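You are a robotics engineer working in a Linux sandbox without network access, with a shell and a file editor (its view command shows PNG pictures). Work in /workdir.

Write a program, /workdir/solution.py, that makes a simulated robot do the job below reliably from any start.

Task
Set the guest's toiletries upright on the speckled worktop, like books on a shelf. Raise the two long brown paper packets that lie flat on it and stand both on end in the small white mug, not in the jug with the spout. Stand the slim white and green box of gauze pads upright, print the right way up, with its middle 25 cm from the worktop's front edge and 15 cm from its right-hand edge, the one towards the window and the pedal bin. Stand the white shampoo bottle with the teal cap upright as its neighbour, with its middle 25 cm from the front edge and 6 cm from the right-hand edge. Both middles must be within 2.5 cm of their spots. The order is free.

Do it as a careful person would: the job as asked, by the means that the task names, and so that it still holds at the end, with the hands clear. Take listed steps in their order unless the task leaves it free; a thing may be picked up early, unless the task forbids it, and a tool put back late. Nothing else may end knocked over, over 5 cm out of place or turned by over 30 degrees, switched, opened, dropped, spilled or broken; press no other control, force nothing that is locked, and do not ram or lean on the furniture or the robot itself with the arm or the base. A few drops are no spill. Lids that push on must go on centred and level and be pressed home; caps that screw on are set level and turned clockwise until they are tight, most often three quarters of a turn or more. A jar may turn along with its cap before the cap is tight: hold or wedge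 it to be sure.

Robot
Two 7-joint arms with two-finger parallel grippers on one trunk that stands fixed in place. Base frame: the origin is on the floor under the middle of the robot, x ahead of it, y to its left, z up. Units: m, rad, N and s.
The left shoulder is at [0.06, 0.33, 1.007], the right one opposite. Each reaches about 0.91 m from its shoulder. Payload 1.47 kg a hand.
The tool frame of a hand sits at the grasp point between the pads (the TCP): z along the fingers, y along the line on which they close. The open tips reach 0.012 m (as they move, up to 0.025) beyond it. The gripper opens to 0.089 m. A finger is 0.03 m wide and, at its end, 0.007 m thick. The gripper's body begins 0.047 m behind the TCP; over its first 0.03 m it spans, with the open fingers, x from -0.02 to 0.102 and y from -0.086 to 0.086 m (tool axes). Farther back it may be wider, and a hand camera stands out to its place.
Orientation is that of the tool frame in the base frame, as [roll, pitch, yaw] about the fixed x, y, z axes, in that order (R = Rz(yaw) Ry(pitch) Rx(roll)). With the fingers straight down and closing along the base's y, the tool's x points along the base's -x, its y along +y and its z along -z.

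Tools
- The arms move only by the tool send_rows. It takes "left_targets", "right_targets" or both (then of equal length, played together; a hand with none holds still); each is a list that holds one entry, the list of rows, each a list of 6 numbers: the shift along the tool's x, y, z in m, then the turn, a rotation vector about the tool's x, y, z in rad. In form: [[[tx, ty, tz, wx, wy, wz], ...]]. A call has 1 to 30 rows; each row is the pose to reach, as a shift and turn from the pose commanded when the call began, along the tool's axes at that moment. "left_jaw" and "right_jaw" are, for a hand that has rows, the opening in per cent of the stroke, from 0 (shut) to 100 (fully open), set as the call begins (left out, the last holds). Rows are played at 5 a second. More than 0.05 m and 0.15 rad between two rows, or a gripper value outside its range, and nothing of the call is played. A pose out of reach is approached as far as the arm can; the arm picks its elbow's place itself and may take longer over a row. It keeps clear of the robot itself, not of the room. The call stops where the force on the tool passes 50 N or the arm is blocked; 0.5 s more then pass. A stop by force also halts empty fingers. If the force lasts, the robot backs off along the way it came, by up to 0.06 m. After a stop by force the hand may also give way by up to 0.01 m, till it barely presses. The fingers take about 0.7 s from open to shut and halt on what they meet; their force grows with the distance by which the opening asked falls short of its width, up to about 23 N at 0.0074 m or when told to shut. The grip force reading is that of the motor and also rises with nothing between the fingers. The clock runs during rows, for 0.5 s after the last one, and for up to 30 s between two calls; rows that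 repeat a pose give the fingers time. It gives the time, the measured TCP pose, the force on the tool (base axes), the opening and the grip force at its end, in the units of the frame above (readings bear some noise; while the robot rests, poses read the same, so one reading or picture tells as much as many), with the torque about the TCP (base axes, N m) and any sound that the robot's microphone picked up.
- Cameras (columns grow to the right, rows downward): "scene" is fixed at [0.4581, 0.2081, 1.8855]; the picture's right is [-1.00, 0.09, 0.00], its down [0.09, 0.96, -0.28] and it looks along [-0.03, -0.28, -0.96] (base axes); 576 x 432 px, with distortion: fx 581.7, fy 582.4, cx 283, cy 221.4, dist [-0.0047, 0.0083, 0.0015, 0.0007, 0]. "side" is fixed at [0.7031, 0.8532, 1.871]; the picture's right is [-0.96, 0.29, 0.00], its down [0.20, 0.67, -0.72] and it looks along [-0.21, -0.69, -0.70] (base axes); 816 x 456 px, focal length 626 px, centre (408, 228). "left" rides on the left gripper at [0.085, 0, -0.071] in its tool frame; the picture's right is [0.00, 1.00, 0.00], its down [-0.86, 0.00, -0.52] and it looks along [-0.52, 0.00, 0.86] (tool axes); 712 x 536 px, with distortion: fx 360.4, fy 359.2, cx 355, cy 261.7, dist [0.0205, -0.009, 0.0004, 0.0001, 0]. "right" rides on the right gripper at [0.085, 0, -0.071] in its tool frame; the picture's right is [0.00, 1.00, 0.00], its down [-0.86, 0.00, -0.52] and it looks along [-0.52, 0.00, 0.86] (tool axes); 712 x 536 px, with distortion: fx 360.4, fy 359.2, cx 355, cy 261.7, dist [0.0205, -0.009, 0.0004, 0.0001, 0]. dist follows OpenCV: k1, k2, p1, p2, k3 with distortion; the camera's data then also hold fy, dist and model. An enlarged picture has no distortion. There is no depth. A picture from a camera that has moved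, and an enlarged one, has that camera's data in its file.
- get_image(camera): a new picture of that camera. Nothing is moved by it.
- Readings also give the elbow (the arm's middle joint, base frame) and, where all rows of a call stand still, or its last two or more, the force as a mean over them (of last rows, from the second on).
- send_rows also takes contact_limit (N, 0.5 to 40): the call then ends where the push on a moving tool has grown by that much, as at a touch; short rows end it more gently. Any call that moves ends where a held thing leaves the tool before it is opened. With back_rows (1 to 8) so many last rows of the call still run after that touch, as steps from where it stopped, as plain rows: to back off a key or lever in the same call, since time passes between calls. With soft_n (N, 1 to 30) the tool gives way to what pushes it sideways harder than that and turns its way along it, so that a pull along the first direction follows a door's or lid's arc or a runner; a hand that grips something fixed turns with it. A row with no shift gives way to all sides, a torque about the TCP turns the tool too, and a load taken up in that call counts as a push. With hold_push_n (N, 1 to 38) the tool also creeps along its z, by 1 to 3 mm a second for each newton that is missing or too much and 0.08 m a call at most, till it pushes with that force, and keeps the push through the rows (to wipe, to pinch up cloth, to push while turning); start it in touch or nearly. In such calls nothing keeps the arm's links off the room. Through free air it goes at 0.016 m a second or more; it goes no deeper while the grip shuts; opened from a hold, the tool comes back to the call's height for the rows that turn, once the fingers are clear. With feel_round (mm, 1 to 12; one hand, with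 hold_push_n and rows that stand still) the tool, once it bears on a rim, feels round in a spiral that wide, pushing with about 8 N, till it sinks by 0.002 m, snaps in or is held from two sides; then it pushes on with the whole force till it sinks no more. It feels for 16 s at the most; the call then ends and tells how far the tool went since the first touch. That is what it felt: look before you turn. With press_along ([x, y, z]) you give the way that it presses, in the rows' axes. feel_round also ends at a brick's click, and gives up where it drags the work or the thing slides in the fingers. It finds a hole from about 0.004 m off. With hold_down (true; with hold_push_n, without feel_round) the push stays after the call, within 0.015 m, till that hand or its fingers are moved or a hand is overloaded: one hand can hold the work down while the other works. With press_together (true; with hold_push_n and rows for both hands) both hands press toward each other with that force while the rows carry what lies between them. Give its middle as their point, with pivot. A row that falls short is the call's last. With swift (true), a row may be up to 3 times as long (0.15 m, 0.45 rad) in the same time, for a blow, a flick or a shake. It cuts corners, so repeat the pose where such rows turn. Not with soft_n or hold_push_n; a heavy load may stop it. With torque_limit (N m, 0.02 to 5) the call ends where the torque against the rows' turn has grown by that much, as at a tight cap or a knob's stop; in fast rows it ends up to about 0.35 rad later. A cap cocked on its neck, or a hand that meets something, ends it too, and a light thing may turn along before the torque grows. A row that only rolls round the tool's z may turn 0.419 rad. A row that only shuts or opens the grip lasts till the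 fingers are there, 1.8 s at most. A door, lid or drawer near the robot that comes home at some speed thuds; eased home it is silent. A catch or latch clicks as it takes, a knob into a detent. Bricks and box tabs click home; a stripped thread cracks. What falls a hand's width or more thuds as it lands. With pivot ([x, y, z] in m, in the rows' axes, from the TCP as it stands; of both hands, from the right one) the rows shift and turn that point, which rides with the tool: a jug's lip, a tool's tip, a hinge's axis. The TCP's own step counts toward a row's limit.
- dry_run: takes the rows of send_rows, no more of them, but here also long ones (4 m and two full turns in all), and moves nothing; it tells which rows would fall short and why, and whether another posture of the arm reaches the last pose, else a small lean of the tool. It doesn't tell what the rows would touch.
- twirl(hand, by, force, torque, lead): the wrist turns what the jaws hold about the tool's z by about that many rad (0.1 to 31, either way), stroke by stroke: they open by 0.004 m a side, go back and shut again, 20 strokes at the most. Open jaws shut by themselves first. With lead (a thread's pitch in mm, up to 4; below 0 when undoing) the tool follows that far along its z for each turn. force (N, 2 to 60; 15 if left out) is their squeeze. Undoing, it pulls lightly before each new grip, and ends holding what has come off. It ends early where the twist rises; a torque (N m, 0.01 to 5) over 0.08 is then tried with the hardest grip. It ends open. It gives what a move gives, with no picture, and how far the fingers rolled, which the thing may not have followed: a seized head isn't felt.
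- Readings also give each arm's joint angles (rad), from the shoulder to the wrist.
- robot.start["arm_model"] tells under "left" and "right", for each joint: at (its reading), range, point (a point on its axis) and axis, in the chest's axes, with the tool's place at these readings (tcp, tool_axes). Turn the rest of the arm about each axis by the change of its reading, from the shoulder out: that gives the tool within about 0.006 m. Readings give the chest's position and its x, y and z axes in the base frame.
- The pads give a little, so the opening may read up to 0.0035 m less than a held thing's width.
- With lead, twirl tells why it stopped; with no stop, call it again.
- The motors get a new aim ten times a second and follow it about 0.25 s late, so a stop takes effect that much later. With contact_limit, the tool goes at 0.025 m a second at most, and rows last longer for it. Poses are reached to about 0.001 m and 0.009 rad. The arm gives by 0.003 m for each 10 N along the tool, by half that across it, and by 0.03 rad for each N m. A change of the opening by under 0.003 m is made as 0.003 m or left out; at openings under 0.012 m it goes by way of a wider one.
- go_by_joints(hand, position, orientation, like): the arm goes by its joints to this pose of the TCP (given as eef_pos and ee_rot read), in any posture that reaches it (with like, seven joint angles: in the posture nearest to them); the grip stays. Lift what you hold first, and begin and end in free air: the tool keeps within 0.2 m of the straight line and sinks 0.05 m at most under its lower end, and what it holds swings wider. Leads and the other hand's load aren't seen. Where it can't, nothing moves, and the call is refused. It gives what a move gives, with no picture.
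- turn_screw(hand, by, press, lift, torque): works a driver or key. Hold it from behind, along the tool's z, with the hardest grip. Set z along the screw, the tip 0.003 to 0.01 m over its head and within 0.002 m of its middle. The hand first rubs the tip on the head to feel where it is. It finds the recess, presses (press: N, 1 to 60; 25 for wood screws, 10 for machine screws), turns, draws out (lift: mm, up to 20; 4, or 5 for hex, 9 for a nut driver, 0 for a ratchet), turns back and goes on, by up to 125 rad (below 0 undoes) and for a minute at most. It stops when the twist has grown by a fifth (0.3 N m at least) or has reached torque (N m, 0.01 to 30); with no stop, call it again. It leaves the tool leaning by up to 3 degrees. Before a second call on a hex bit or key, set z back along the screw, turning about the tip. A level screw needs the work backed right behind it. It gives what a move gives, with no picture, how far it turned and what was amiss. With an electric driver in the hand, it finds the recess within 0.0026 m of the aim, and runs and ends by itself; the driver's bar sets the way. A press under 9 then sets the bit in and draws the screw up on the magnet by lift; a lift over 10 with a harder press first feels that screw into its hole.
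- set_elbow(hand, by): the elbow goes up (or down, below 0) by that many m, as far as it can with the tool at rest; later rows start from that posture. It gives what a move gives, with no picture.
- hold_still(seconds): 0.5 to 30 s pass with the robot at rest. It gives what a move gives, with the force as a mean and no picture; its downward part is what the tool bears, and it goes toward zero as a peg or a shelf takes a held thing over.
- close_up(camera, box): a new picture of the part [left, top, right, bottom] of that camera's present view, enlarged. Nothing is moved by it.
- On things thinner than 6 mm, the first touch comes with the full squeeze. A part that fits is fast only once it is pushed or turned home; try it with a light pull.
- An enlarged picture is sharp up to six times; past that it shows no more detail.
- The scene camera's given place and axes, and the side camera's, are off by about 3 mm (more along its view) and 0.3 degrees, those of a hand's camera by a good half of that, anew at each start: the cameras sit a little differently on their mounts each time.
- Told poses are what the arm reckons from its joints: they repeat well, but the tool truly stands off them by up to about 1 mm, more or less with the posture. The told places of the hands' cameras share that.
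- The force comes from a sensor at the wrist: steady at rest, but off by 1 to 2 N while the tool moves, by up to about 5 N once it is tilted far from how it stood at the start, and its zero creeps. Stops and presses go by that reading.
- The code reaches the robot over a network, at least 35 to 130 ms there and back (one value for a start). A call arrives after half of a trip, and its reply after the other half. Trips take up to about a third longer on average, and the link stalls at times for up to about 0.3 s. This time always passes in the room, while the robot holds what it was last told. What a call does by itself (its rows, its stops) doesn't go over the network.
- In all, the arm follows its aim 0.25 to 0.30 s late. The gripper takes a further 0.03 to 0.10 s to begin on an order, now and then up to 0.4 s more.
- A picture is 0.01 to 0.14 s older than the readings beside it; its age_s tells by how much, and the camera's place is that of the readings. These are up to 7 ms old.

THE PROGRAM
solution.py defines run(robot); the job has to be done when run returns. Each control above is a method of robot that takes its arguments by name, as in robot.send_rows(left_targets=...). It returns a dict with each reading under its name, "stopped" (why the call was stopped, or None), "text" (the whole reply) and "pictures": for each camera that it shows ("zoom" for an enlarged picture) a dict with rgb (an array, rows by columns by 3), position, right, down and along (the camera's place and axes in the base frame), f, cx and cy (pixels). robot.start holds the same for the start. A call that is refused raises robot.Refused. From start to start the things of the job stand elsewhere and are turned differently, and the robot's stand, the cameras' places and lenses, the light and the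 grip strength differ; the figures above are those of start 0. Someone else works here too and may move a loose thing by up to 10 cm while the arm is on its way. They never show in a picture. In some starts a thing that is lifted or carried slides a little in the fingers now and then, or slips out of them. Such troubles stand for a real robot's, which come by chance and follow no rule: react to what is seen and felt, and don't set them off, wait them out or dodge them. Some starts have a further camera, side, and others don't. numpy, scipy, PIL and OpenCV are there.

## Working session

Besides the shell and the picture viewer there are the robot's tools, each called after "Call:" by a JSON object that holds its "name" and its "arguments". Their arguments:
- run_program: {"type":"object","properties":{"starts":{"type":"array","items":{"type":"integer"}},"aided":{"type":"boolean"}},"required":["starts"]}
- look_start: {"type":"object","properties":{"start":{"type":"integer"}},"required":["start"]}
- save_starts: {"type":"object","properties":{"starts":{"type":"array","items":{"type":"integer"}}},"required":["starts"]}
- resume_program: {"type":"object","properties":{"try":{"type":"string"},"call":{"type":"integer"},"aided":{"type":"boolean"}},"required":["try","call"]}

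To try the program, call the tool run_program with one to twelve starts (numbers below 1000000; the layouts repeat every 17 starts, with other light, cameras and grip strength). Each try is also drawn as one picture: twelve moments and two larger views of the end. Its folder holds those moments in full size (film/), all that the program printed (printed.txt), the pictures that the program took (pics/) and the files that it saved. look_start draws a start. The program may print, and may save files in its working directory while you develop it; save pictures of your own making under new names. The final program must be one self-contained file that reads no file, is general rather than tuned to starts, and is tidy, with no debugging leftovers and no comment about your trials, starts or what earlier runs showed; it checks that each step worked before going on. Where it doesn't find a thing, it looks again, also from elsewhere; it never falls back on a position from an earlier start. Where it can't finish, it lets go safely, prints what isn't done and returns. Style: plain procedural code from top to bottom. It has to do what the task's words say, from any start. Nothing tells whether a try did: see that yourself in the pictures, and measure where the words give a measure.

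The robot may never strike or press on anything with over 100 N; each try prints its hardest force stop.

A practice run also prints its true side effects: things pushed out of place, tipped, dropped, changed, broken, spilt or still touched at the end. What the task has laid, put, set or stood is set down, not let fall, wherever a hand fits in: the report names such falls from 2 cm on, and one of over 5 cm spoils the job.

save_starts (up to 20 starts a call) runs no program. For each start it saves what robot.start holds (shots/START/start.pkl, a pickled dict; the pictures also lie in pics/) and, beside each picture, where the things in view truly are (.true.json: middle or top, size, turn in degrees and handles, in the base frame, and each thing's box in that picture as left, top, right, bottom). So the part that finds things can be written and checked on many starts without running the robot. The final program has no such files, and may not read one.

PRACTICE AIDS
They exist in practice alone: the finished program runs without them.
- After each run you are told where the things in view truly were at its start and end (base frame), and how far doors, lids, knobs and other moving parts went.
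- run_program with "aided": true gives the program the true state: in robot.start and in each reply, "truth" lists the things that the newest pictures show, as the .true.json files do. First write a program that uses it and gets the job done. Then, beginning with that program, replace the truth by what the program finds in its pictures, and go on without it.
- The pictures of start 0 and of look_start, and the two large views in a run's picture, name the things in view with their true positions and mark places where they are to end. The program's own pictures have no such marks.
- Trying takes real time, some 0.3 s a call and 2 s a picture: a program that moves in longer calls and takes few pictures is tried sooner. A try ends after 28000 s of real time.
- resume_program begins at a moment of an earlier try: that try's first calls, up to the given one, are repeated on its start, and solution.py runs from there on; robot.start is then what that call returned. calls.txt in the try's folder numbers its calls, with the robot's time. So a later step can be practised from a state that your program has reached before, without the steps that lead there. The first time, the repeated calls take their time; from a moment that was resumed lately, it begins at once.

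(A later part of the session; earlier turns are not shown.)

View /workdir/runs/030_start204/film.png

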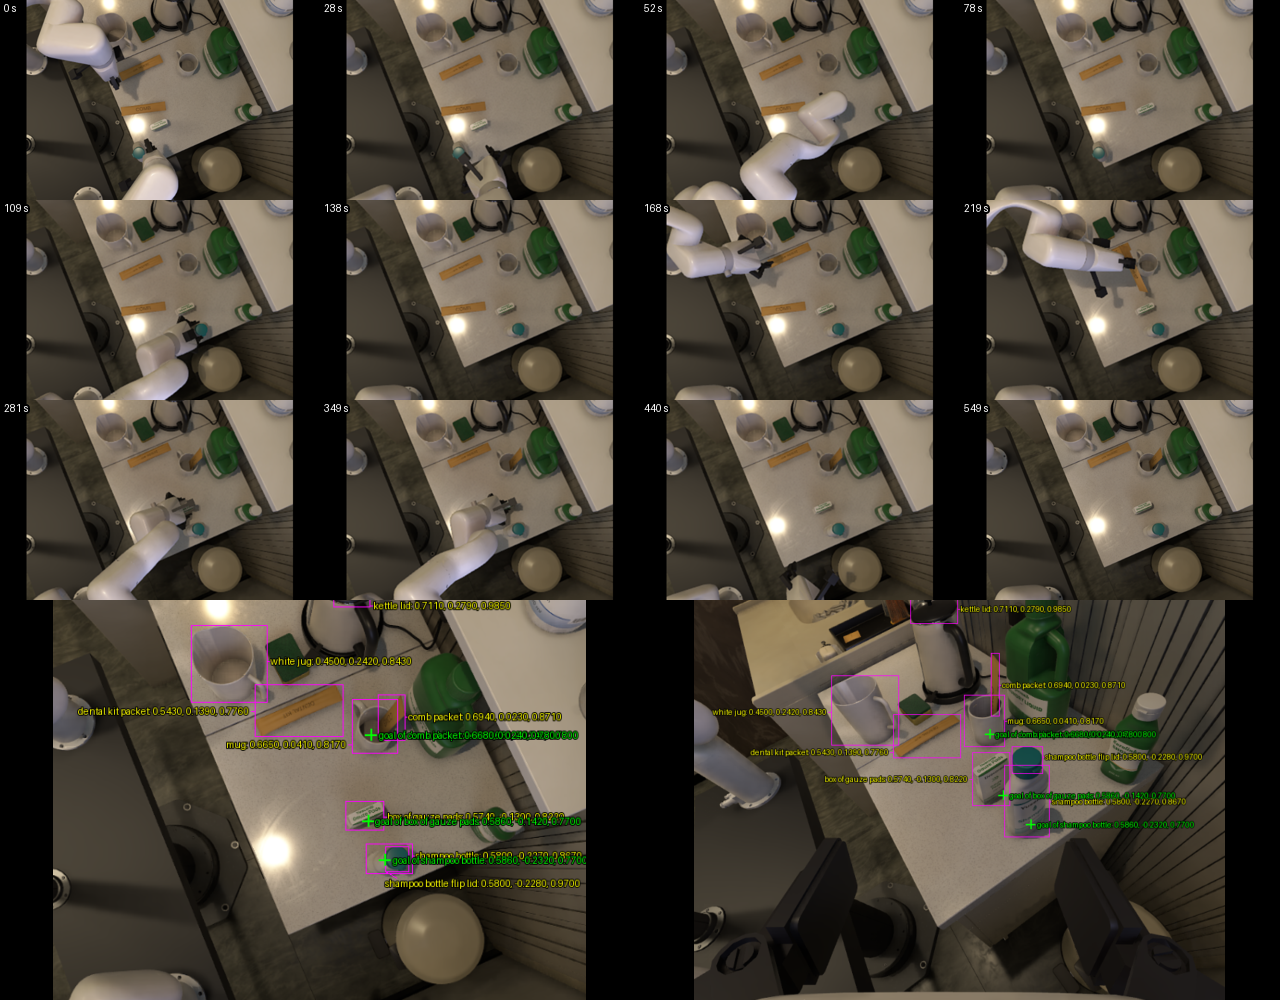

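```bash
cd /workdir; cat src/p3_plan.py
```

```text
# ---------------------------------------------------------------- planning

# By kind and whether it stands: tilts of the gripper from upright (degrees; above 0 the camera is on its upper
# side), places of the grip along the thing, and how far the TCP stays short of its axis. The best come first.
GRIPS = {
    ("packet", False): ((45, 35, 25, -35, -20, 10, 0), (0.025, 0.04, 0.055, 0.07), (0,)),
    ("packet", True): ((45, -45, 60, -60, 25, -25), (0.06, 0.04, 0.075), (0,)),
    ("box", True): ((0, 20, -20, 40), (0.028,), (0, 0.012)),
    ("box", False): ((45, 35, 25, -45, -25, 0), (0.01, 0.025, -0.025), (0,)),
    ("bottle", True): ((60, -45, 70, -55, 50), (0.02, 0.028), (0.013,)),
    ("bottle", False): ((35, 45, 20, -35, -20, 0), (-0.01, 0.01, -0.04), (0,)),
}
# Where a packet's foot goes, from the mug's axis, and its lean in degrees; above 0 is away from the hand.
FEET = ((0.0265, 1.8), (-0.0265, -1.8), (-0.02, 8), (0, 10))
PLAY = {"packet": 0.013, "box": 0.016, "bottle": 0.02}  # between each open finger and the thing
FREE_HEIGHT = 0.24                                       # over the worktop, above all that stands on it
NEAT = 0.7                                               # places that cost more are a last resort
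LIFTS = (0.03, 0.05, 0.08, 0.14, 0.24)                   # how high over the worktop a thing may be carried
HALF_TURNS = [pose((0, 0, 0), np.diag(signs)) for signs in ((1, 1, 1), (-1, -1, 1), (1, -1, -1), (-1, 1, -1))]


def other_hand(hand):
    return HANDS[1 - HANDS.index(hand)]


def solids_of(S, names):
    return [(S["things"][name], solid) for name in names for solid in SOLIDS[kind_of(name)]]


def worktop(S):
    return [(S["top"], solid) for solid in FURNITURE]


def obstacles(S, *but):
    """All that must not be touched, bar the worktop itself and the things named."""
    return ([(S["top"], solid) for solid in KEEP_OUT] + [(np.eye(4), solid) for solid in STAND]
            + solids_of(S, [name for name in S["things"] if name not in but]))


def arm_gap(S, hand, trail, solids):
    """Least distance of an arm, along a trail of joint angles, to the solids and to the robot itself."""
    arm, other, palm = S["arm"][hand], robot_spheres(S, other_hand(hand)), hand_spheres(STROKE)[::2]
    centres, moving, upper = arm_centres(arm, trail), arm["link"] > 0, arm["link"] < 4
    palms = apply(tool_at(arm, trail), palm[:, :3])
    whole, radii = np.concatenate([centres, palms], 1), np.r_[arm["radii"], palm[:, 3]]
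    to_other = (cdist(whole.reshape(-1, 3), other[:, :3]) - other[:, 3]).min(1).reshape(len(trail), -1) - radii
    to_own = (np.linalg.norm(palms[:, :, None] - centres[:, None, upper], axis=-1) - arm["radii"][upper]).min(2)
    return min(gaps(centres[:, moving], arm["radii"][moving], solids).min(), to_other.min() - 0.02,
               (to_own - palm[:, 3]).min())


def arm_trail(S, hand, joints, path, *held, under_way=False):
    """The joint angles along a path, or None if the arm cannot follow it or comes too near to something.

    A move that is under way may use up some of the reserve that it was planned with.
    """
    ease, least_gap = (0.06, 0.012) if under_way else (0, 0.02)
    trail = follow(S["arm"][hand], joints, path, ease)
    if trail is None or arm_gap(S, hand, trail[::-2], obstacles(S, *held) + worktop(S)) < least_gap:
        return None
    return trail


def free_gap(S, hand, corners):
    """Least distance of arm and hand to the room and to the space over the worktop, on a way by the joints."""
    trail = np.concatenate([np.linspace(a, b, int(np.abs(b - a).max() / 0.08) + 2)
                            for a, b in zip(corners, corners[1:])])
    solids = obstacles(S) + [(S["top"], (-0.01, 0.55, -0.01, 1.0, -0.8, FREE_HEIGHT - 0.03, 0))]
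    return min(arm_gap(S, hand, trail, solids),
               gap_along(tool_at(S["arm"][hand], trail), hand_spheres(STROKE)[::2], solids))


def route(S, hand, goal):
    """Joint angles to pass on a clear way from the present posture to another, or None."""
    begin, dice = joints_of(S, hand), np.random.default_rng(0)
    wanted = min(0.035, max(free_gap(S, hand, [goal, goal]), 0.02) - 0.002, free_gap(S, hand, [begin, begin]) - 0.002)
    if free_gap(S, hand, [begin, goal]) > wanted:
        return [goal]
    for spread in np.linspace(0.1, 0.6, 60):
        via = np.clip((begin + goal) / 2 + spread * dice.normal(size=7), *S["arm"][hand]["limits"].T)
        if free_gap(S, hand, [via, via]) > wanted and free_gap(S, hand, [begin, via, goal]) > wanted:
            return [via, goal]
    return None


def strain(S, hand, tool):
    """A rough cost of a tool pose: low where the hand points away from the shoulder at an easy distance."""
    reach = tool[..., :3, 3] - 0.2 * tool[..., :3, 2] - S["arm"][hand]["points"][0]
    away = np.sum(unit(reach[..., :2]) * tool[..., :2, 2], -1)
    distance = np.linalg.norm(reach, axis=-1)
    return 0.3 * np.maximum(0.3 - away, 0) + np.maximum(-away, 0) + 8 * np.maximum(np.abs(distance - 0.45) - 0.1, 0)


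def grasps(S, name):
    """Ways to take a thing as it rests, each with its cost, the thing's pose, the TCP's pose on it and the width."""
    kind = kind_of(name)
    for T in [S["things"][name] @ flip for flip in HALF_TURNS[:4 if kind == "packet" else 1]]:
        stands = abs(T[2, 2]) > 0.7
        if T[2, 2] < -0.7 or (kind == "packet" and T[2, 1] > 0.7):
            continue
        across = 0 if abs(T[2, 1]) > 0.7 or (kind == "packet" and stands) else 1
        width = SIZE[kind][across]
        tilts, offsets, shorts = GRIPS[kind, stands]
        for sign, tilt, offset, short in itertools.product((1, -1), tilts, offsets, shorts):
            closing, angle = sign * T[:3, across], np.radians(tilt)
            down = unit(closing * closing[2] - Z)
            forward = down * np.cos(angle) + np.cross(closing, down) * np.sin(angle)
            if forward @ T[:3, 2] > 0.01 and kind == "packet":
                continue
            point = T[:3, 3] + offset * T[:3, 2]
            lowest = point[2] + tip_reach(width) * forward[2] - 0.015 * abs(np.sin(angle)) - 0.02 * abs(closing[2])
            back = max(short, (lowest - S["top"][2, 3] - 0.001) / forward[2])
            tool = pose(point - back * forward, axes(forward, np.cross(closing, forward)))
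            cost = 0.15 * tilts.index(tilt) + 0.25 * offsets.index(offset) + 0.15 * shorts.index(short)
            yield {"cost": cost, "thing": T, "on": np.linalg.inv(T) @ tool, "width": width, "stands": stands}


def open_width(name, grasp):
    return min(grasp["width"] + 2 * PLAY[kind_of(name)], STROKE)


def way_out(S, tool, backwards):
    """Three poses: one above all things, one just clear of the thing at the tool, and the tool's own."""
    near = shifted(tool, -0.07 * tool[:3, 2] if backwards else 0.06 * Z)
    palm = hand_spheres(STROKE)
    lowest = (apply(near, palm[:, :3])[:, 2] - palm[:, 3]).min()
    return [shifted(near, max(S["top"][2, 3] + FREE_HEIGHT - lowest, 0.01) * Z), near, tool]


def hand_fits(S, name, thing, path, opening, margin):
    """Whether the open hand keeps clear on a path to or from a thing, which only the fingers may come close to."""
    own = [(thing, solid) for solid in SOLIDS[kind_of(name)]]
    return (gap_along(path, hand_spheres(opening), obstacles(S, name)) > margin
            and gap_along(path, palm_spheres(opening), own) > 0.002
            and gap_along(path[[0, -1]], palm_spheres(opening), worktop(S)) > 0.006)


def in_mug(S, name):
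    """Whether a packet stands on end in the mug: it passes through the opening and reaches well down."""
    if name not in S["things"] or "mug" not in S["things"]:
        return False
    T = np.linalg.inv(S["things"]["mug"]) @ S["things"][name]
    if abs(T[2, 2]) < 0.7:
        return False
    at_rim = T[:3, 3] + (SIZE["mug"][2] / 2 - T[2, 3]) / T[2, 2] * T[:3, 2]
    return np.hypot(*at_rim[:2]) < MUG_BORE + 0.005 and T[2, 3] - half_height(name, T) < 0


def spot_of(S, name):
    return apply(S["top"], [(*SPOTS[name], SIZE[name][2] / 2)])[0]


def is_done(S, name):
    if name in PACKETS or name not in S["things"]:
        return in_mug(S, name)
    return S["things"][name][2, 2] > 0.99 and np.linalg.norm(S["things"][name][:3, 3] - spot_of(S, name)) < 0.018


def final_places(S, name):
    """Poses in which a thing is where it belongs, each with a cost."""
    if name in SPOTS:
        shifts = [np.zeros(3)] + list(0.013 * heading(np.arange(6) * np.pi / 3))
        return [(40 * np.linalg.norm(shift) + 1.5 * abs(np.sin(yaw)),
                 pose(spot_of(S, name) + shift, S["top"][:3, :3] @ turn(yaw * Z)))
                for shift in shifts for yaw in np.arange(12) * np.pi / 6]
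    if "mug" not in S["things"]:
        return []
    floor = mug_floor(S["things"]["mug"])
    inside = [S["things"][other] for other in PACKETS if other != name and in_mug(S, other)]
    first = np.arctan2(inside[0][1, 0], inside[0][0, 0]) if inside else 0
    feet, places = FEET if inside else FEET[:1], []
    for yaw, (rank, (foot, lean)) in itertools.product(first + np.arange(24) * np.pi / 12, enumerate(feet)):
        facing = turn(yaw * Z)
        leaning = facing @ turn(-np.radians(lean) * X)
        places.append((0.5 * max(rank - 1, 0) + 0.4 * (1 - facing[0, 1]),
                       pose(floor + foot * facing[:, 1] + SIZE["packet"][2] / 2 * leaning[:, 2], leaning)))
    return places


def spare_places(S, name):
    """Poses in which a thing is clear of all others and their spots, each with a cost.

    It rests there as it does now. A lying thing is easiest to raise when its top points at the robot.
    """
    spots = [(pose(spot_of(S, other)), SOLIDS[other][0]) for other in SPOTS if other != name]
    solids, body, places = obstacles(S, name) + spots, thing_spheres(name), []
    rest = max((RESTS[way] for way in WAYS_TO_REST[kind_of(name)] if way in RESTS),
               key=lambda rotation: abs(rotation[2] @ S["things"][name][2, :3]))
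    for u, v, yaw in grid(np.arange(0.06, 0.39, 0.04), np.arange(0.06, 0.44, 0.04), np.arange(8) * np.pi / 4):
        T = S["top"] @ pose((u, v, half_height(name, pose(Z, rest))), turn(yaw * Z) @ rest)
        room = gap_along(T, body, solids)
        if room > 0.015 and local(S["top"], apply(T, body[:, :3]))[:, :2].min() > 0.03:
            places.append((2 * T[0, 2] - 30 * min(room, 0.08), T))
    return sorted(places, key=lambda place: place[0])[:80]


def into_mug(name, place):
    return name in PACKETS and place[2, 2] > 0.7


def over(S, name, place):
    """The shift from a place to where a thing is brought before it is lowered. A packet enters near the mug's axis."""
    if not into_mug(name, place):
        return 0.03 * Z
    foot = place[:3, 3] - SIZE["packet"][2] / 2 * place[:3, 2]
    return 0.13 * Z + 0.85 * (mug_floor(S["things"]["mug"]) - foot)


def place_fits(S, name, place, margin):
    """Whether a thing can be lowered into a place. Deep in the mug, a packet pushes the other's foot aside."""
    path = pose(place[:3, 3] + np.linspace(0, 1, 6)[:, None] * over(S, name, place), place[:3, :3])
    body = thing_spheres(name)
    if not into_mug(name, place):
        return gap_along(path, body, obstacles(S, name)) > margin
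    points = apply(path, body[:, :3])
    room = gaps(points, body[:, 3], obstacles(S, name, "mug"))
    return room[points[..., 2] > mug_floor(S["things"]["mug"])[2] + 0.06].min() > (margin - 0.007) / 2


def carry_paths(S, name, thing, place, on, long_way, low):
    """Paths of the TCP that bring a held thing over a place, the lowest and straightest first.

    With low, the box and the bottle go round other things and not over them.
    """
    floor, lifts = S["top"][2, 3], LIFTS[:2] if low and name in SPOTS else LIFTS
    above = shifted(place, over(S, name, place))
    sideways = unit(np.cross(Z, place[:3, 3] - thing[:3, 3]))
    for lift, bow in itertools.product(lifts, (0, 0.07, -0.07, 0.14, -0.14)):
        begin, end = (at_height(T, max(T[2, 3], floor + lift + half_height(name, T))) @ on for T in (thing, above))
        across = line(begin, end, long_way=long_way, least=round(120 * abs(bow)))
        across[:, :3, 3] += bow * np.sin(np.linspace(0, np.pi, len(across) + 1)[1:, None]) * sideways
        yield np.concatenate([line(thing @ on, begin), across, line(end, above @ on)])


def carry_fits(S, name, path, on, width, margin):
    """Whether the hand and what it holds, even if that sags, keep clear on a path and stay over the worktop.

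    A thing that starts close to another has to draw away from it, and one that starts inside has to rise first.
    """
    things, body, solids = path @ np.linalg.inv(on), thing_spheres(name), obstacles(S, name)
    over_top = local(S["top"], things[:, :3, 3])[:, :2]
    if np.any(over_top < np.minimum(over_top[0] - 0.005, 0.05)):
        return False
    plan_view, palm = apply(things, body[:, :3])[..., :2], hand_spheres(width)
    travel = np.linalg.norm(plan_view - plan_view[0], axis=-1).max(1)
    sagged = pose(-0.02 * Z) @ things
    for poses, spheres, near in ((things, body, worktop(S)), (sagged, body, solids), (path, palm, solids)):
        room = gaps(apply(poses, spheres[:, :3]), spheres[:, 3], near).min(1)
        at_first = np.where(travel < 0.002, room[0], max(room[0], -0.005))
        if np.any(room < np.minimum(margin + 0.005, at_first - 0.003 + 0.2 * travel)):
            return False
    return True


def plan_put(S, hand, name, grasp, thing, joints, place, margin, low, effort):
    """A path that carries a held thing over a place, if the arm can also set it down there and withdraw."""
    down = way_out(S, place @ grasp["on"], True)[::-1]
    for long_way in (False, True) if apart(thing, place)[1] > 1.5 else (False,):
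        paths = (path for path in carry_paths(S, name, thing, place, grasp["on"], long_way, low)
                 if carry_fits(S, name, path, grasp["on"], grasp["width"], margin))
        for path in itertools.islice(paths, effort):
            whole = np.concatenate([path, through([path[-1]] + down)])
            if arm_trail(S, hand, joints, whole, name, under_way=bool(S["held"])) is not None:
                return path
    return None


def release_fits(S, name, grasp, place, margin):
    """Whether the hand has room to lower a thing into a place, open and withdraw."""
    tool = place @ grasp["on"]
    lowering = through([shifted(tool, over(S, name, place)), tool])
    return (gap_along(lowering, hand_spheres(grasp["width"]), obstacles(S, name)) > margin / 2
            and hand_fits(S, name, place, through(way_out(S, tool, True), 0.015), open_width(name, grasp), margin / 2))


def put_costs(S, hand, grasp, thing, places):
    poses = np.array([place for _, place in places])
    spin = Rotation.from_matrix(thing[:3, :3].T @ poses[:, :3, :3]).magnitude()
    return np.array([cost for cost, _ in places]) + 0.15 * spin + strain(S, hand, poses @ grasp["on"])


def tried_twice(S, hand, tool):
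    """Whether a hand has already gone twice to grip at about this pose, and so in vain."""
    return sum(side == hand and np.all(np.less(apart(T, tool), (0.012, 0.15))) for side, T in S["grips"]) > 1


def plan_move(S, name, places, margin, low):
    """The cheapest way found to bring a thing to one of the places, or None."""
    places = [(cost, place) for cost, place in places if place_fits(S, name, place, margin)]
    options = []
    for grasp in grasps(S, name) if places else ():
        corners = way_out(S, grasp["thing"] @ grasp["on"], grasp["stands"])
        if hand_fits(S, name, grasp["thing"], through(corners, 0.015), open_width(name, grasp), margin):
            options += [(grasp["cost"] + strain(S, hand, corners[-1])
                         + put_costs(S, hand, grasp, grasp["thing"], places).min(), hand, grasp, corners)
                        for hand in HANDS if not tried_twice(S, hand, corners[-1])]
    for _, hand, grasp, corners in sorted(options, key=lambda option: option[0])[:40]:
        for hover in postures(S["arm"][hand], corners[0]):
            trail = arm_trail(S, hand, hover, through(corners))
            if trail is None or free_gap(S, hand, [hover, hover]) < 0.02:
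                continue
            put = choose_place(S, hand, name, grasp, grasp["thing"], trail[-1], places, margin, low, 1)
            way = put and route(S, hand, hover)
            if way:
                return {"name": name, "hand": hand, "grasp": grasp, "route": way, "place": put[0], "spare": False}
    return None


def choose_place(S, hand, name, grasp, thing, joints, places, margin, low, effort):
    """The cheapest of the places that a held thing can be brought to and the path to it, or None."""
    ranked = (places[i][1] for i in np.argsort(put_costs(S, hand, grasp, thing, places)))
    for place in itertools.islice((T for T in ranked if release_fits(S, name, grasp, T, margin)), 3 * effort):
        path = plan_put(S, hand, name, grasp, thing, joints, place, margin, low, effort)
        if path is not None:
            return place, path
    return None


def direct_move(S, names):
    """A move that brings one of the things to where it belongs, by a neat, roomy and low way if there is one."""
    demands = ((0.012, NEAT, True), (0.012, NEAT, False), (0.012, np.inf, False), (0.004, np.inf, False))
    for (margin, dearest, low), name in itertools.product(demands, names):
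        plan = plan_move(S, name, [place for place in final_places(S, name) if place[0] < dearest], margin, low)
        if plan:
            return plan
    return None


def spare_move(S, stuck):
    """A move that puts aside one of the things that are stuck, or something near them or their places."""
    ends = [T[:3, 3] for name in stuck for _, place in final_places(S, name)[:1] for T in (S["things"][name], place)]
    distances = {name: cdist([T[:3, 3]], ends).min() for name, T in S["things"].items()
                 if ends and name in TO_DO and name not in S["aside"] and not in_mug(S, name)}
    for name, margin in itertools.product(sorted(distances, key=distances.get), (0.012, 0.004, 0.001)):
        plan = distances[name] < 0.2 and plan_move(S, name, spare_places(S, name), margin, False)
        if plan:
            return {**plan, "spare": True}
    return None


def next_move(S):
    """The next move towards the end, or None.

    What has slipped out and fallen into its place is first set down afresh. What was put aside is fetched back last.
    """
    plan = direct_move(S, [name for name in TO_DO if S["fell"][name] and is_done(S, name) and S["tries"][name] < 5])
    waiting = sorted((name for name in TO_DO if name in S["things"] and not is_done(S, name)), key=S["tries"].get)
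    groups = [[name for name in waiting if name not in S["aside"]]] + [[name] for name in S["aside"] if name in waiting]
    for names in groups:
        plan = plan or direct_move(S, names) or spare_move(S, names)
    return plan


# By hand: where its camera stands and what it looks at (worktop frame), and the heading of the picture's top.
# The first is the hand's post, from which it watches while the other works.
VIEWPOINTS = {
    "left": [((0.03, 0.7, 0.55), (0.22, 0.2, 0.09), -68), ((0.12, 0.4, 0.55), (0.23, 0.33, 0), 0),
             ((0.25, 0.45, 0.5), (0.2, 0.25, 0), -60), ((-0.02, 0.3, 0.48), (0.2, 0.3, 0), 0)],
    "right": [((0.08, -0.13, 0.5), (0.23, 0.25, 0.13), 58), ((0.13, 0.05, 0.52), (0.23, 0.15, 0), 0),
              ((0.25, 0.0, 0.48), (0.2, 0.2, 0), 45), ((0.05, 0.12, 0.46), (0.2, 0.15, 0), 0)],
}


def viewpoint_postures(S, hand, index):
    """Postures for a viewpoint, the roomiest and nearest first. The target shows above the open fingers."""
    eye, target, top = VIEWPOINTS[hand][index]
    rotation = axes(np.subtract(target, eye), heading(np.radians(top))) @ turn(np.radians(18) * Y)
    tool = S["top"] @ pose(eye - rotation @ CAMERA_PLACE, rotation)
    return sorted(postures(S["arm"][hand], tool),
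                  key=lambda joints: abs(joints[2]) - 30 * min(free_gap(S, hand, [joints, joints]), 0.06))
```

```bash
cd /workdir; cat src/p4_act.py; cat dev/hook.py
```

```text
# ---------------------------------------------------------------- moving

def send(S, hand, path, **options):
    """Take the TCP through the poses of a path. Returns why it stopped short, or None."""
    path = through([tool_of(S, hand), *path], 0.04)
    for first in range(0, len(path), 28):
        steps = np.linalg.inv(tool_of(S, hand)) @ path[first:first + 28]
        rows = np.c_[steps[:, :3, 3], Rotation.from_matrix(steps[:, :3, :3]).as_rotvec()]
        try:
            S["now"] = S["robot"].send_rows(**{hand + "_targets": [rows.tolist()]}, **options)
        except S["robot"].Refused:
            return "refused"
        if S["now"]["stopped"]:
            return S["now"]["stopped"]
    return None


def set_jaws(S, hand, opening):
    S["now"] = S["robot"].send_rows(**{hand + "_targets": [[[0.0] * 6] * 4],
                                       hand + "_jaw": float(min(100 * opening / STROKE, 100))})


def go(S, hand, corners):
    """Take an arm through a list of postures, in legs short enough to keep to the planned way."""
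    for corner in corners:
        begin = joints_of(S, hand)
        legs = int(np.abs((corner - begin) * (1, 1, 1, 1, 0.7, 1, 0.3)).max() / 0.9) + 1
        for joints in np.linspace(begin, corner, legs + 1)[1:]:
            tool = tool_at(S["arm"][hand], joints)
            try:
                S["now"] = S["robot"].go_by_joints(
                    hand=hand, position=tool[:3, 3].tolist(), like=joints.tolist(),
                    orientation=Rotation.from_matrix(tool[:3, :3]).as_euler("xyz").tolist())
            except S["robot"].Refused:
                return False
            if S["now"]["stopped"]:
                return False
    return True


def go_to_viewpoint(S, hand, index):
    for joints in viewpoint_postures(S, hand, index):
        way = route(S, hand, joints)
        if way and go(S, hand, way):
            return True
    return False


def withdraw(S, hand, backwards):
    """Take the empty hand up above all things, by the freer of two ways."""
    ways = [through(way_out(S, tool_of(S, hand), back)[::-1], 0.015) for back in (backwards, not backwards)]
    palm = hand_spheres(S["now"][hand + "_opening"])
    merits = [min(gap_along(way[2:], palm, obstacles(S)), 0)
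              - (arm_trail(S, hand, joints_of(S, hand), way, under_way=True) is None) for way in ways]
    send(S, hand, ways[int(merits[1] > merits[0] + 0.004)])
    set_jaws(S, hand, STROKE)


def lower(S, hand, goal):
    """Go to a pose, slowly at the end, and stop at a touch. Returns whether there was one."""
    tool = tool_of(S, hand)
    last = shifted(goal, unit(tool[:3, 3] - goal[:3, 3]) * min(0.012, apart(tool, goal)[0] / 2))
    return bool(send(S, hand, np.concatenate([line(tool, last, 0.006), line(last, goal, 0.002)]), contact_limit=3))


# ---------------------------------------------------------------- the job

SQUEEZE = {"packet": 0.0053, "box": 0.0047, "bottle": 0.012}  # how far the jaws are set under a thing's width


def watch(S, hand):
    """Look with both cameras while a hand works, and follow what has moved. Returns what is not to be seen.

    The other hand looks for a thing that has vanished from further viewpoints.
    """
    views, observer = [take_view(S, side) for side in HANDS], other_hand(hand)
    gone = follow_things(S, views)
    if gone:
        for index in (2, 3):
            if gone and go_to_viewpoint(S, observer, index):
                views.append(take_view(S, observer))
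                gone = follow_things(S, views)
        go_to_viewpoint(S, observer, 0)
    return gone


def survey(S, first_hand, thorough):
    """Look the worktop over from several sides and end with both hands at their posts.

    Of two packets that were stood in the mug, one may be hidden there by the other from all sides.
    """
    views, both_stood = [], all(in_mug(S, name) for name in PACKETS)
    for indices in ((1, 0), (3, 2, 0)):
        for hand, index in itertools.product((first_hand, other_hand(first_hand)), indices):
            if go_to_viewpoint(S, hand, index) and (index or len(indices) == 2):
                views.append(take_view(S, hand))
        S["top found"] = S["top found"] or find_worktop(S, views)
        if S["top found"]:
            find_things(S, views)
        if len(S["things"]) == len(THINGS) and not thorough:
            return
    if both_stood and in_mug(S, PACKETS[0]):
        S["things"].setdefault(PACKETS[1], S["things"][PACKETS[0]])


def holds(S, hand, name, width):
    return -SQUEEZE[kind_of(name)] + 0.0015 < S["now"][hand + "_opening"] - width < 0.006


def take(S, plan):
    """Bring the hand to a thing in stages, with a look before each, and grip it. True if it is held."""
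    name, hand, grasp = plan["name"], plan["hand"], plan["grasp"]
    S["things"][name] = grasp["thing"]
    opening = open_width(name, grasp)
    set_jaws(S, hand, opening)
    for stage in (1, 2, 3):
        gone = watch(S, hand)
        if name in gone or (gone and S["tries"][name] < 3):
            return False
        corners = way_out(S, S["things"][name] @ grasp["on"], grasp["stands"])
        distance, angle = apart(tool_of(S, hand), corners[stage - 1])
        if distance > (0.04, 0.02, 0.008)[stage - 1] or angle > (0.4, 0.25, 0.25)[stage - 1]:
            return False
        if stage == 3:
            break
        path = through([tool_of(S, hand)] + corners[1:], 0.015)
        if (not hand_fits(S, name, S["things"][name], path, opening, 0.001)
                or arm_trail(S, hand, joints_of(S, hand), path, under_way=True) is None):
            return False
        if send(S, hand, line(tool_of(S, hand), corners[1], 0.015)):
            return False
        if stage == 2 and lower(S, hand, corners[2]) and apart(tool_of(S, hand), corners[2])[0] > 0.003:
            return False
    set_jaws(S, hand, grasp["width"] - SQUEEZE[kind_of(name)])
    return holds(S, hand, name, grasp["width"])


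def set_down(S, hand, tool):
    """Lower a held thing till it bears, at most a little below the tool pose given. Returns whether it does."""
    return lower(S, hand, shifted(tool, -0.004 * Z)) or lower(S, hand, shifted(tool, -0.014 * Z))


def look_at_held(S, grasp):
    """Watch the held thing and note how it sits in the fingers now. Returns what is not to be seen."""
    name, hand = S["held"]
    S["things"][name] = tool_of(S, hand) @ np.linalg.inv(grasp["on"])
    gone = watch(S, hand)
    grasp["on"] = np.linalg.inv(S["things"][name]) @ tool_of(S, hand)
    return gone


def find_place(S, grasp, spare):
    """A place for the held thing and the path to it, or None. With spare, any free place will do."""
    name, hand = S["held"]
    places, thing = spare_places(S, name) if spare else final_places(S, name), S["things"][name]
    for margin, dearest, low in ((0.012, NEAT, True), (0.006, NEAT, True), (0.006, NEAT, False),
                                 (0.012, np.inf, False), (0.004, np.inf, False), (0, np.inf, False)):
        free = [(cost, place) for cost, place in places if cost < dearest and place_fits(S, name, place, margin)]
        found = free and choose_place(S, hand, name, grasp, thing, joints_of(S, hand), free, margin, low, 4)
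        if found:
            return found
    return None


def stands_well(S, name, place, slack):
    """Whether a held thing that has touched down stands in its place, so that it may be let go."""
    T = S["things"][name]
    bottom = T[2, 3] - half_height(name, T)
    if into_mug(name, place):
        return in_mug(S, name) and bottom - mug_floor(S["things"]["mug"])[2] < 2 * slack
    return bottom - S["top"][2, 3] < slack and apart(T, place)[1] < 0.2 and place_fits(S, name, place, -0.004)


def put(S, plan):
    """Carry a held thing to its place, watching both, and lower it till it bears. False if it is lost on the way."""
    name, hand, grasp = plan["name"], plan["hand"], dict(plan["grasp"])
    S["held"] = (name, hand)
    send(S, hand, line(tool_of(S, hand), shifted(tool_of(S, hand), 0.03 * Z), 0.008))
    for attempt in range(12):
        if not holds(S, hand, name, grasp["width"]):
            return False
        gone = look_at_held(S, grasp)
        spare = plan["spare"] or attempt > 7 or (name in PACKETS and "mug" in gone)
        found = (not spare and find_place(S, grasp, False)) or find_place(S, grasp, True)
        if not found:
            break
        place, path = found
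        distance, angle = apart(tool_of(S, hand), path[-1])
        if send(S, hand, path) or distance > 0.02 or angle > 0.15:
            continue
        touched = set_down(S, hand, place @ grasp["on"])
        if not holds(S, hand, name, grasp["width"]):
            return False
        gone = look_at_held(S, grasp)
        lost_mug = into_mug(name, place) and "mug" in gone
        if touched and not lost_mug and stands_well(S, name, place, 0.008 + 0.002 * attempt):
            if into_mug(name, place):
                send(S, hand, [shifted(tool_of(S, hand), 0.001 * Z)])  # so that it is not let go under load
            return True
        send(S, hand, line(tool_of(S, hand), path[-1], 0.01))
    thing = tool_of(S, hand) @ np.linalg.inv(grasp["on"])
    return set_down(S, hand, at_height(thing, S["top"][2, 3] + half_height(name, thing)) @ grasp["on"])


def carry_out(S, plan):
    name, hand, grasp = plan["name"], plan["hand"], plan["grasp"]
    S["tries"][name] += 1
    S["grips"].append((hand, grasp["thing"] @ grasp["on"]))
    if not go(S, hand, plan["route"]):
        return
    taken = take(S, plan)
    if taken:
        S["fell"][name] = not put(S, plan)
        S["aside"] += [name] * plan["spare"]
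    S["held"] = None
    set_jaws(S, hand, open_width(name, grasp))
    withdraw(S, hand, taken or grasp["stands"])


def run(robot):
    S = {"robot": robot, "now": robot.start, "arm": {hand: make_arm(robot.start, hand) for hand in HANDS},
         "top": pose((0.31, -WORKTOP_WIDTH / 2, WORKTOP_HEIGHT)), "top found": False, "things": {}, "held": None,
         "white": dict.fromkeys(HANDS, (0, 0)), "tries": dict.fromkeys(TO_DO, 0),
         "fell": dict.fromkeys(TO_DO, False), "aside": [], "grips": []}
    hand, stuck = HANDS[0], 0
    for moves_left in range(16, -1, -1):
        survey(S, hand, stuck > 0)
        left = [name for name in TO_DO if not is_done(S, name)]
        plan = moves_left and next_move(S)
        stuck = 0 if plan else stuck + 1
        if plan:
            hand = plan["hand"]
            carry_out(S, plan)
        elif not left or stuck > 2:
            break
        else:
            S["grips"].clear()
    print("Not done: " + ", ".join(left) if left else "Both packets stand in the mug, box and bottle on their spots.")
# ---- development hook
import pickle as _pk, time as _tm
np.set_printoptions(precision=3, suppress=True, linewidth=200)
_LOG = []; _TR = {}; _LINES = []; _D = {}
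_NAMES = {'comb packet': 'packet 1', 'dental kit packet': 'packet 2', 'mug': 'mug', 'box of gauze pads': 'box', 'shampoo bottle': 'bottle', 'white jug': 'jug'}
def _say(*a): _LINES.append(' '.join(str(x) for x in a))
class _Spy:
    def __init__(self, r): self.r = r; self.start = r.start; self.Refused = r.Refused; self.n = 0; self.note(r.start)
    def note(self, out):
        for t in out.get('truth') or []:
            if t['name'] in _NAMES and t['centre'][2] < 1.3: _TR[t['name']] = t
        _D['truth'] = out.get('truth')
    def __getattr__(self, k):
        def f(**kw):
            self.n += 1
            try: out = getattr(self.r, k)(**kw)
            except self.Refused as e:
                _say('  REFUSED', k, e); raise
            self.note(out)
            if out.get('stopped'): _say('  stop', self.n, k, out['stopped'][:75], '|', [out[h + '_eef_pos'] for h in HANDS if h + '_targets' in kw or kw.get('hand') == h])
            if k == 'go_by_joints':
                e = np.abs(np.array(out[kw['hand'] + '_joint angles']) - kw['like']).max()
                if e > 0.2: _say('  joints off', kw['hand'], np.array(kw['like']), out[kw['hand'] + '_joint angles'])
            return out
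        return f
_take_view = take_view
def take_view(S, hand):
    v = _take_view(S, hand); v['hand'] = hand; v['truth'] = _D['truth']; v['call'] = S['robot'].n
    return v
def _record(S, views, search):
    import copy
    e = {'views': [{k: (cv2.imencode('.png', x)[1] if k == 'rgb' else x) for k, x in v.items() if k in ('pose', 'f', 'centre', 'size', 'rgb', 'robot', 'hand', 'truth', 'call')} for v in views],
         'search': search, 'things': copy.deepcopy(S['things']), 'held': S['held'], 'top': S['top'].copy(), 'truth': copy.deepcopy(_TR),
         'now': {k: v for k, v in S['now'].items() if k not in ('pictures', 'text', 'truth', 'arm_model')}}
    _LOG.append(e); return e
def _true_pose(n, t):
    c = np.array(t['centre'], float); R = turn(np.radians(t['yaw']) * Z)
    if n.startswith('packet'): R = R @ turn(-np.pi / 2 * X)
    if n == 'mug': c = c - 0.019 * R[:, 0]
    if n == 'jug': c = c - 0.0205 * R[:, 0]
    if n == 'bottle': c = c + 0.005 * Z
    return pose(c, R)
_next_move = next_move
def next_move(S):
    t = _tm.process_time(); p = _next_move(S)
    if p:
        g = p['grasp']; a = g['thing'] @ g['on']; e = p['place'] @ g['on']
        az = lambda T: np.degrees(np.arctan2(T[1, 2], T[0, 2])); tl = lambda T: np.degrees(np.arccos(np.clip(-T[2, 2], -1, 1))) * (1 if T[2, 0] >= 0 else -1)
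        _say(f"PLAN call {S['robot'].n} {p['name']}:{p['hand']} az{az(a):.0f}/{tl(a):.0f}->{az(e):.0f}/{tl(e):.0f} spare={p['spare']} {_tm.process_time()-t:.0f}s")
    else: _say('PLAN none')
    _D.setdefault('plans', []).append((p['name'] + ('*' if p['spare'] else '')) if p else 'none')
    return p
_take = take
def take(S, plan):
    r = _take(S, plan); h = plan['hand']; _say(' take', r, S['now'][h + '_opening'], S['now'][h + '_grasp_force'], 'call', S['robot'].n)
    if not r: _D['plans'][-1] += '(x)'
    return r
_set_down = set_down
def set_down(S, hand, tool):
    r = _set_down(S, hand, tool); _say(' set_down', r, 'dz %.4f' % (tool_of(S, hand)[2, 3] - tool[2, 3]), 'F', S['now'][hand + '_wrist_force'], 'open', S['now'][hand + '_opening'], 'call', S['robot'].n); return r
_stands_well = stands_well
def stands_well(S, name, place, slack):
    r = _stands_well(S, name, place, slack); T = S['things'][name]
    if not r: _D['plans'][-1] += '(again)'
    _say(' stands_well', r, 'bottom %.4f' % (T[2, 3] - half_height(name, T) - 0.77), 'off', np.round(apart(T, place), 3)); return r
def _report(S, e, tag):
    import copy; e['after'] = copy.deepcopy(S['things']); out = []
    for n in THINGS:
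        if n not in S['things']: out.append(n + ':NONE'); continue
        T = S['things'][n]; f = S['fits'].get(n); held = bool(S['held']) and S['held'][0] == n; x = ''
        if n in e['things'] and not e['search'] and apart(T, e['things'][n])[0] > 0.008: x += ' MOVED%.0f' % (1000 * apart(T, e['things'][n])[0])
        c = [np.linalg.norm(_true_pose(m, _TR[k])[:3, 3] - T[:3, 3]) * 1000 for k, m in _NAMES.items() if k in _TR and kind_of(m) == kind_of(n)]
        if c and (min(c) > 6 or held): x += ' err%.0f' % min(c)
        if e['search'] and (T[2, 2] < 0.99 if n not in PACKETS else abs(T[2, 1]) < 0.99): x += ' lean%.0f' % np.degrees(np.arccos(min(1, abs(T[2, 2])))) + ('in' if n in PACKETS and in_mug(S, n) else '')
        if f and (f['score'] < SCORES[kind_of(n)][1] or x): x += ' (%.2f,%d)' % (f['score'], f['shown'])
        if x: out.append(('H:' if held else '') + n + x)
    _say('  ', tag, len(_LOG) - 1, 'call', S['robot'].n, ' | '.join(out))
_FITS = []
_best_fit = best_fit
def best_fit(*a, **k):
    r = _best_fit(*a, **k); _FITS.append(r); return r
_search = search
def search(S, views, name, others):
    r = _search(S, views, name, others); S.setdefault('fits', {})[name] = {'shown': 0, **r}; return r
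_follow_held = follow_held
def follow_held(S, views):
    _FITS.clear(); _follow_held(S, views); S['fits'][S['held'][0]] = _FITS[0]
_follow_resting = follow_resting
def follow_resting(S, views, name, T):
    _FITS.clear(); r = _follow_resting(S, views, name, T)
    if _FITS: S['fits'][name] = _FITS[0]
    return r
_find_things = find_things
def find_things(S, views):
    e = _record(S, views, True); S['fits'] = {}; _find_things(S, views); _report(S, e, 'S%d' % len(views))
    if len(views) > 4: _D.setdefault('plans', []).append('<more views>')
_follow_things = follow_things
def follow_things(S, views):
    e = _record(S, views, False); S['fits'] = {}; g = _follow_things(S, views); _report(S, e, 'w' + (' GONE ' + str(g) if g else ''))
    if g: _D['plans'][-1] += '(gone %s)' % g[0]
    return g
_holds = holds
def holds(S, hand, name, width):
    r = _holds(S, hand, name, width)
    if not r: _say(' not held', name, S['now'][hand + '_opening']); _D['plans'][-1] += '(lost)'
    return r
_run = run
def run(robot):
    spy = _Spy(robot); t = _tm.process_time()
    try: _run(spy)
    finally:
        _pk.dump({'log': _LOG, 'start': {k: v for k, v in robot.start.items() if k != 'pictures'}}, open('log.pkl', 'wb'))
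        open('notes.txt', 'w').write('\n'.join(_LINES) + '\n')
        end = _LOG[-1].get('after', {})
        print(_D.get('plans'), 'cpu %.0f' % (_tm.process_time() - t), 'looks', len(_LOG), 'leans', [int(np.degrees(np.arccos(min(1, abs(end[n][2, 2]))))) for n in PACKETS if n in end])
```

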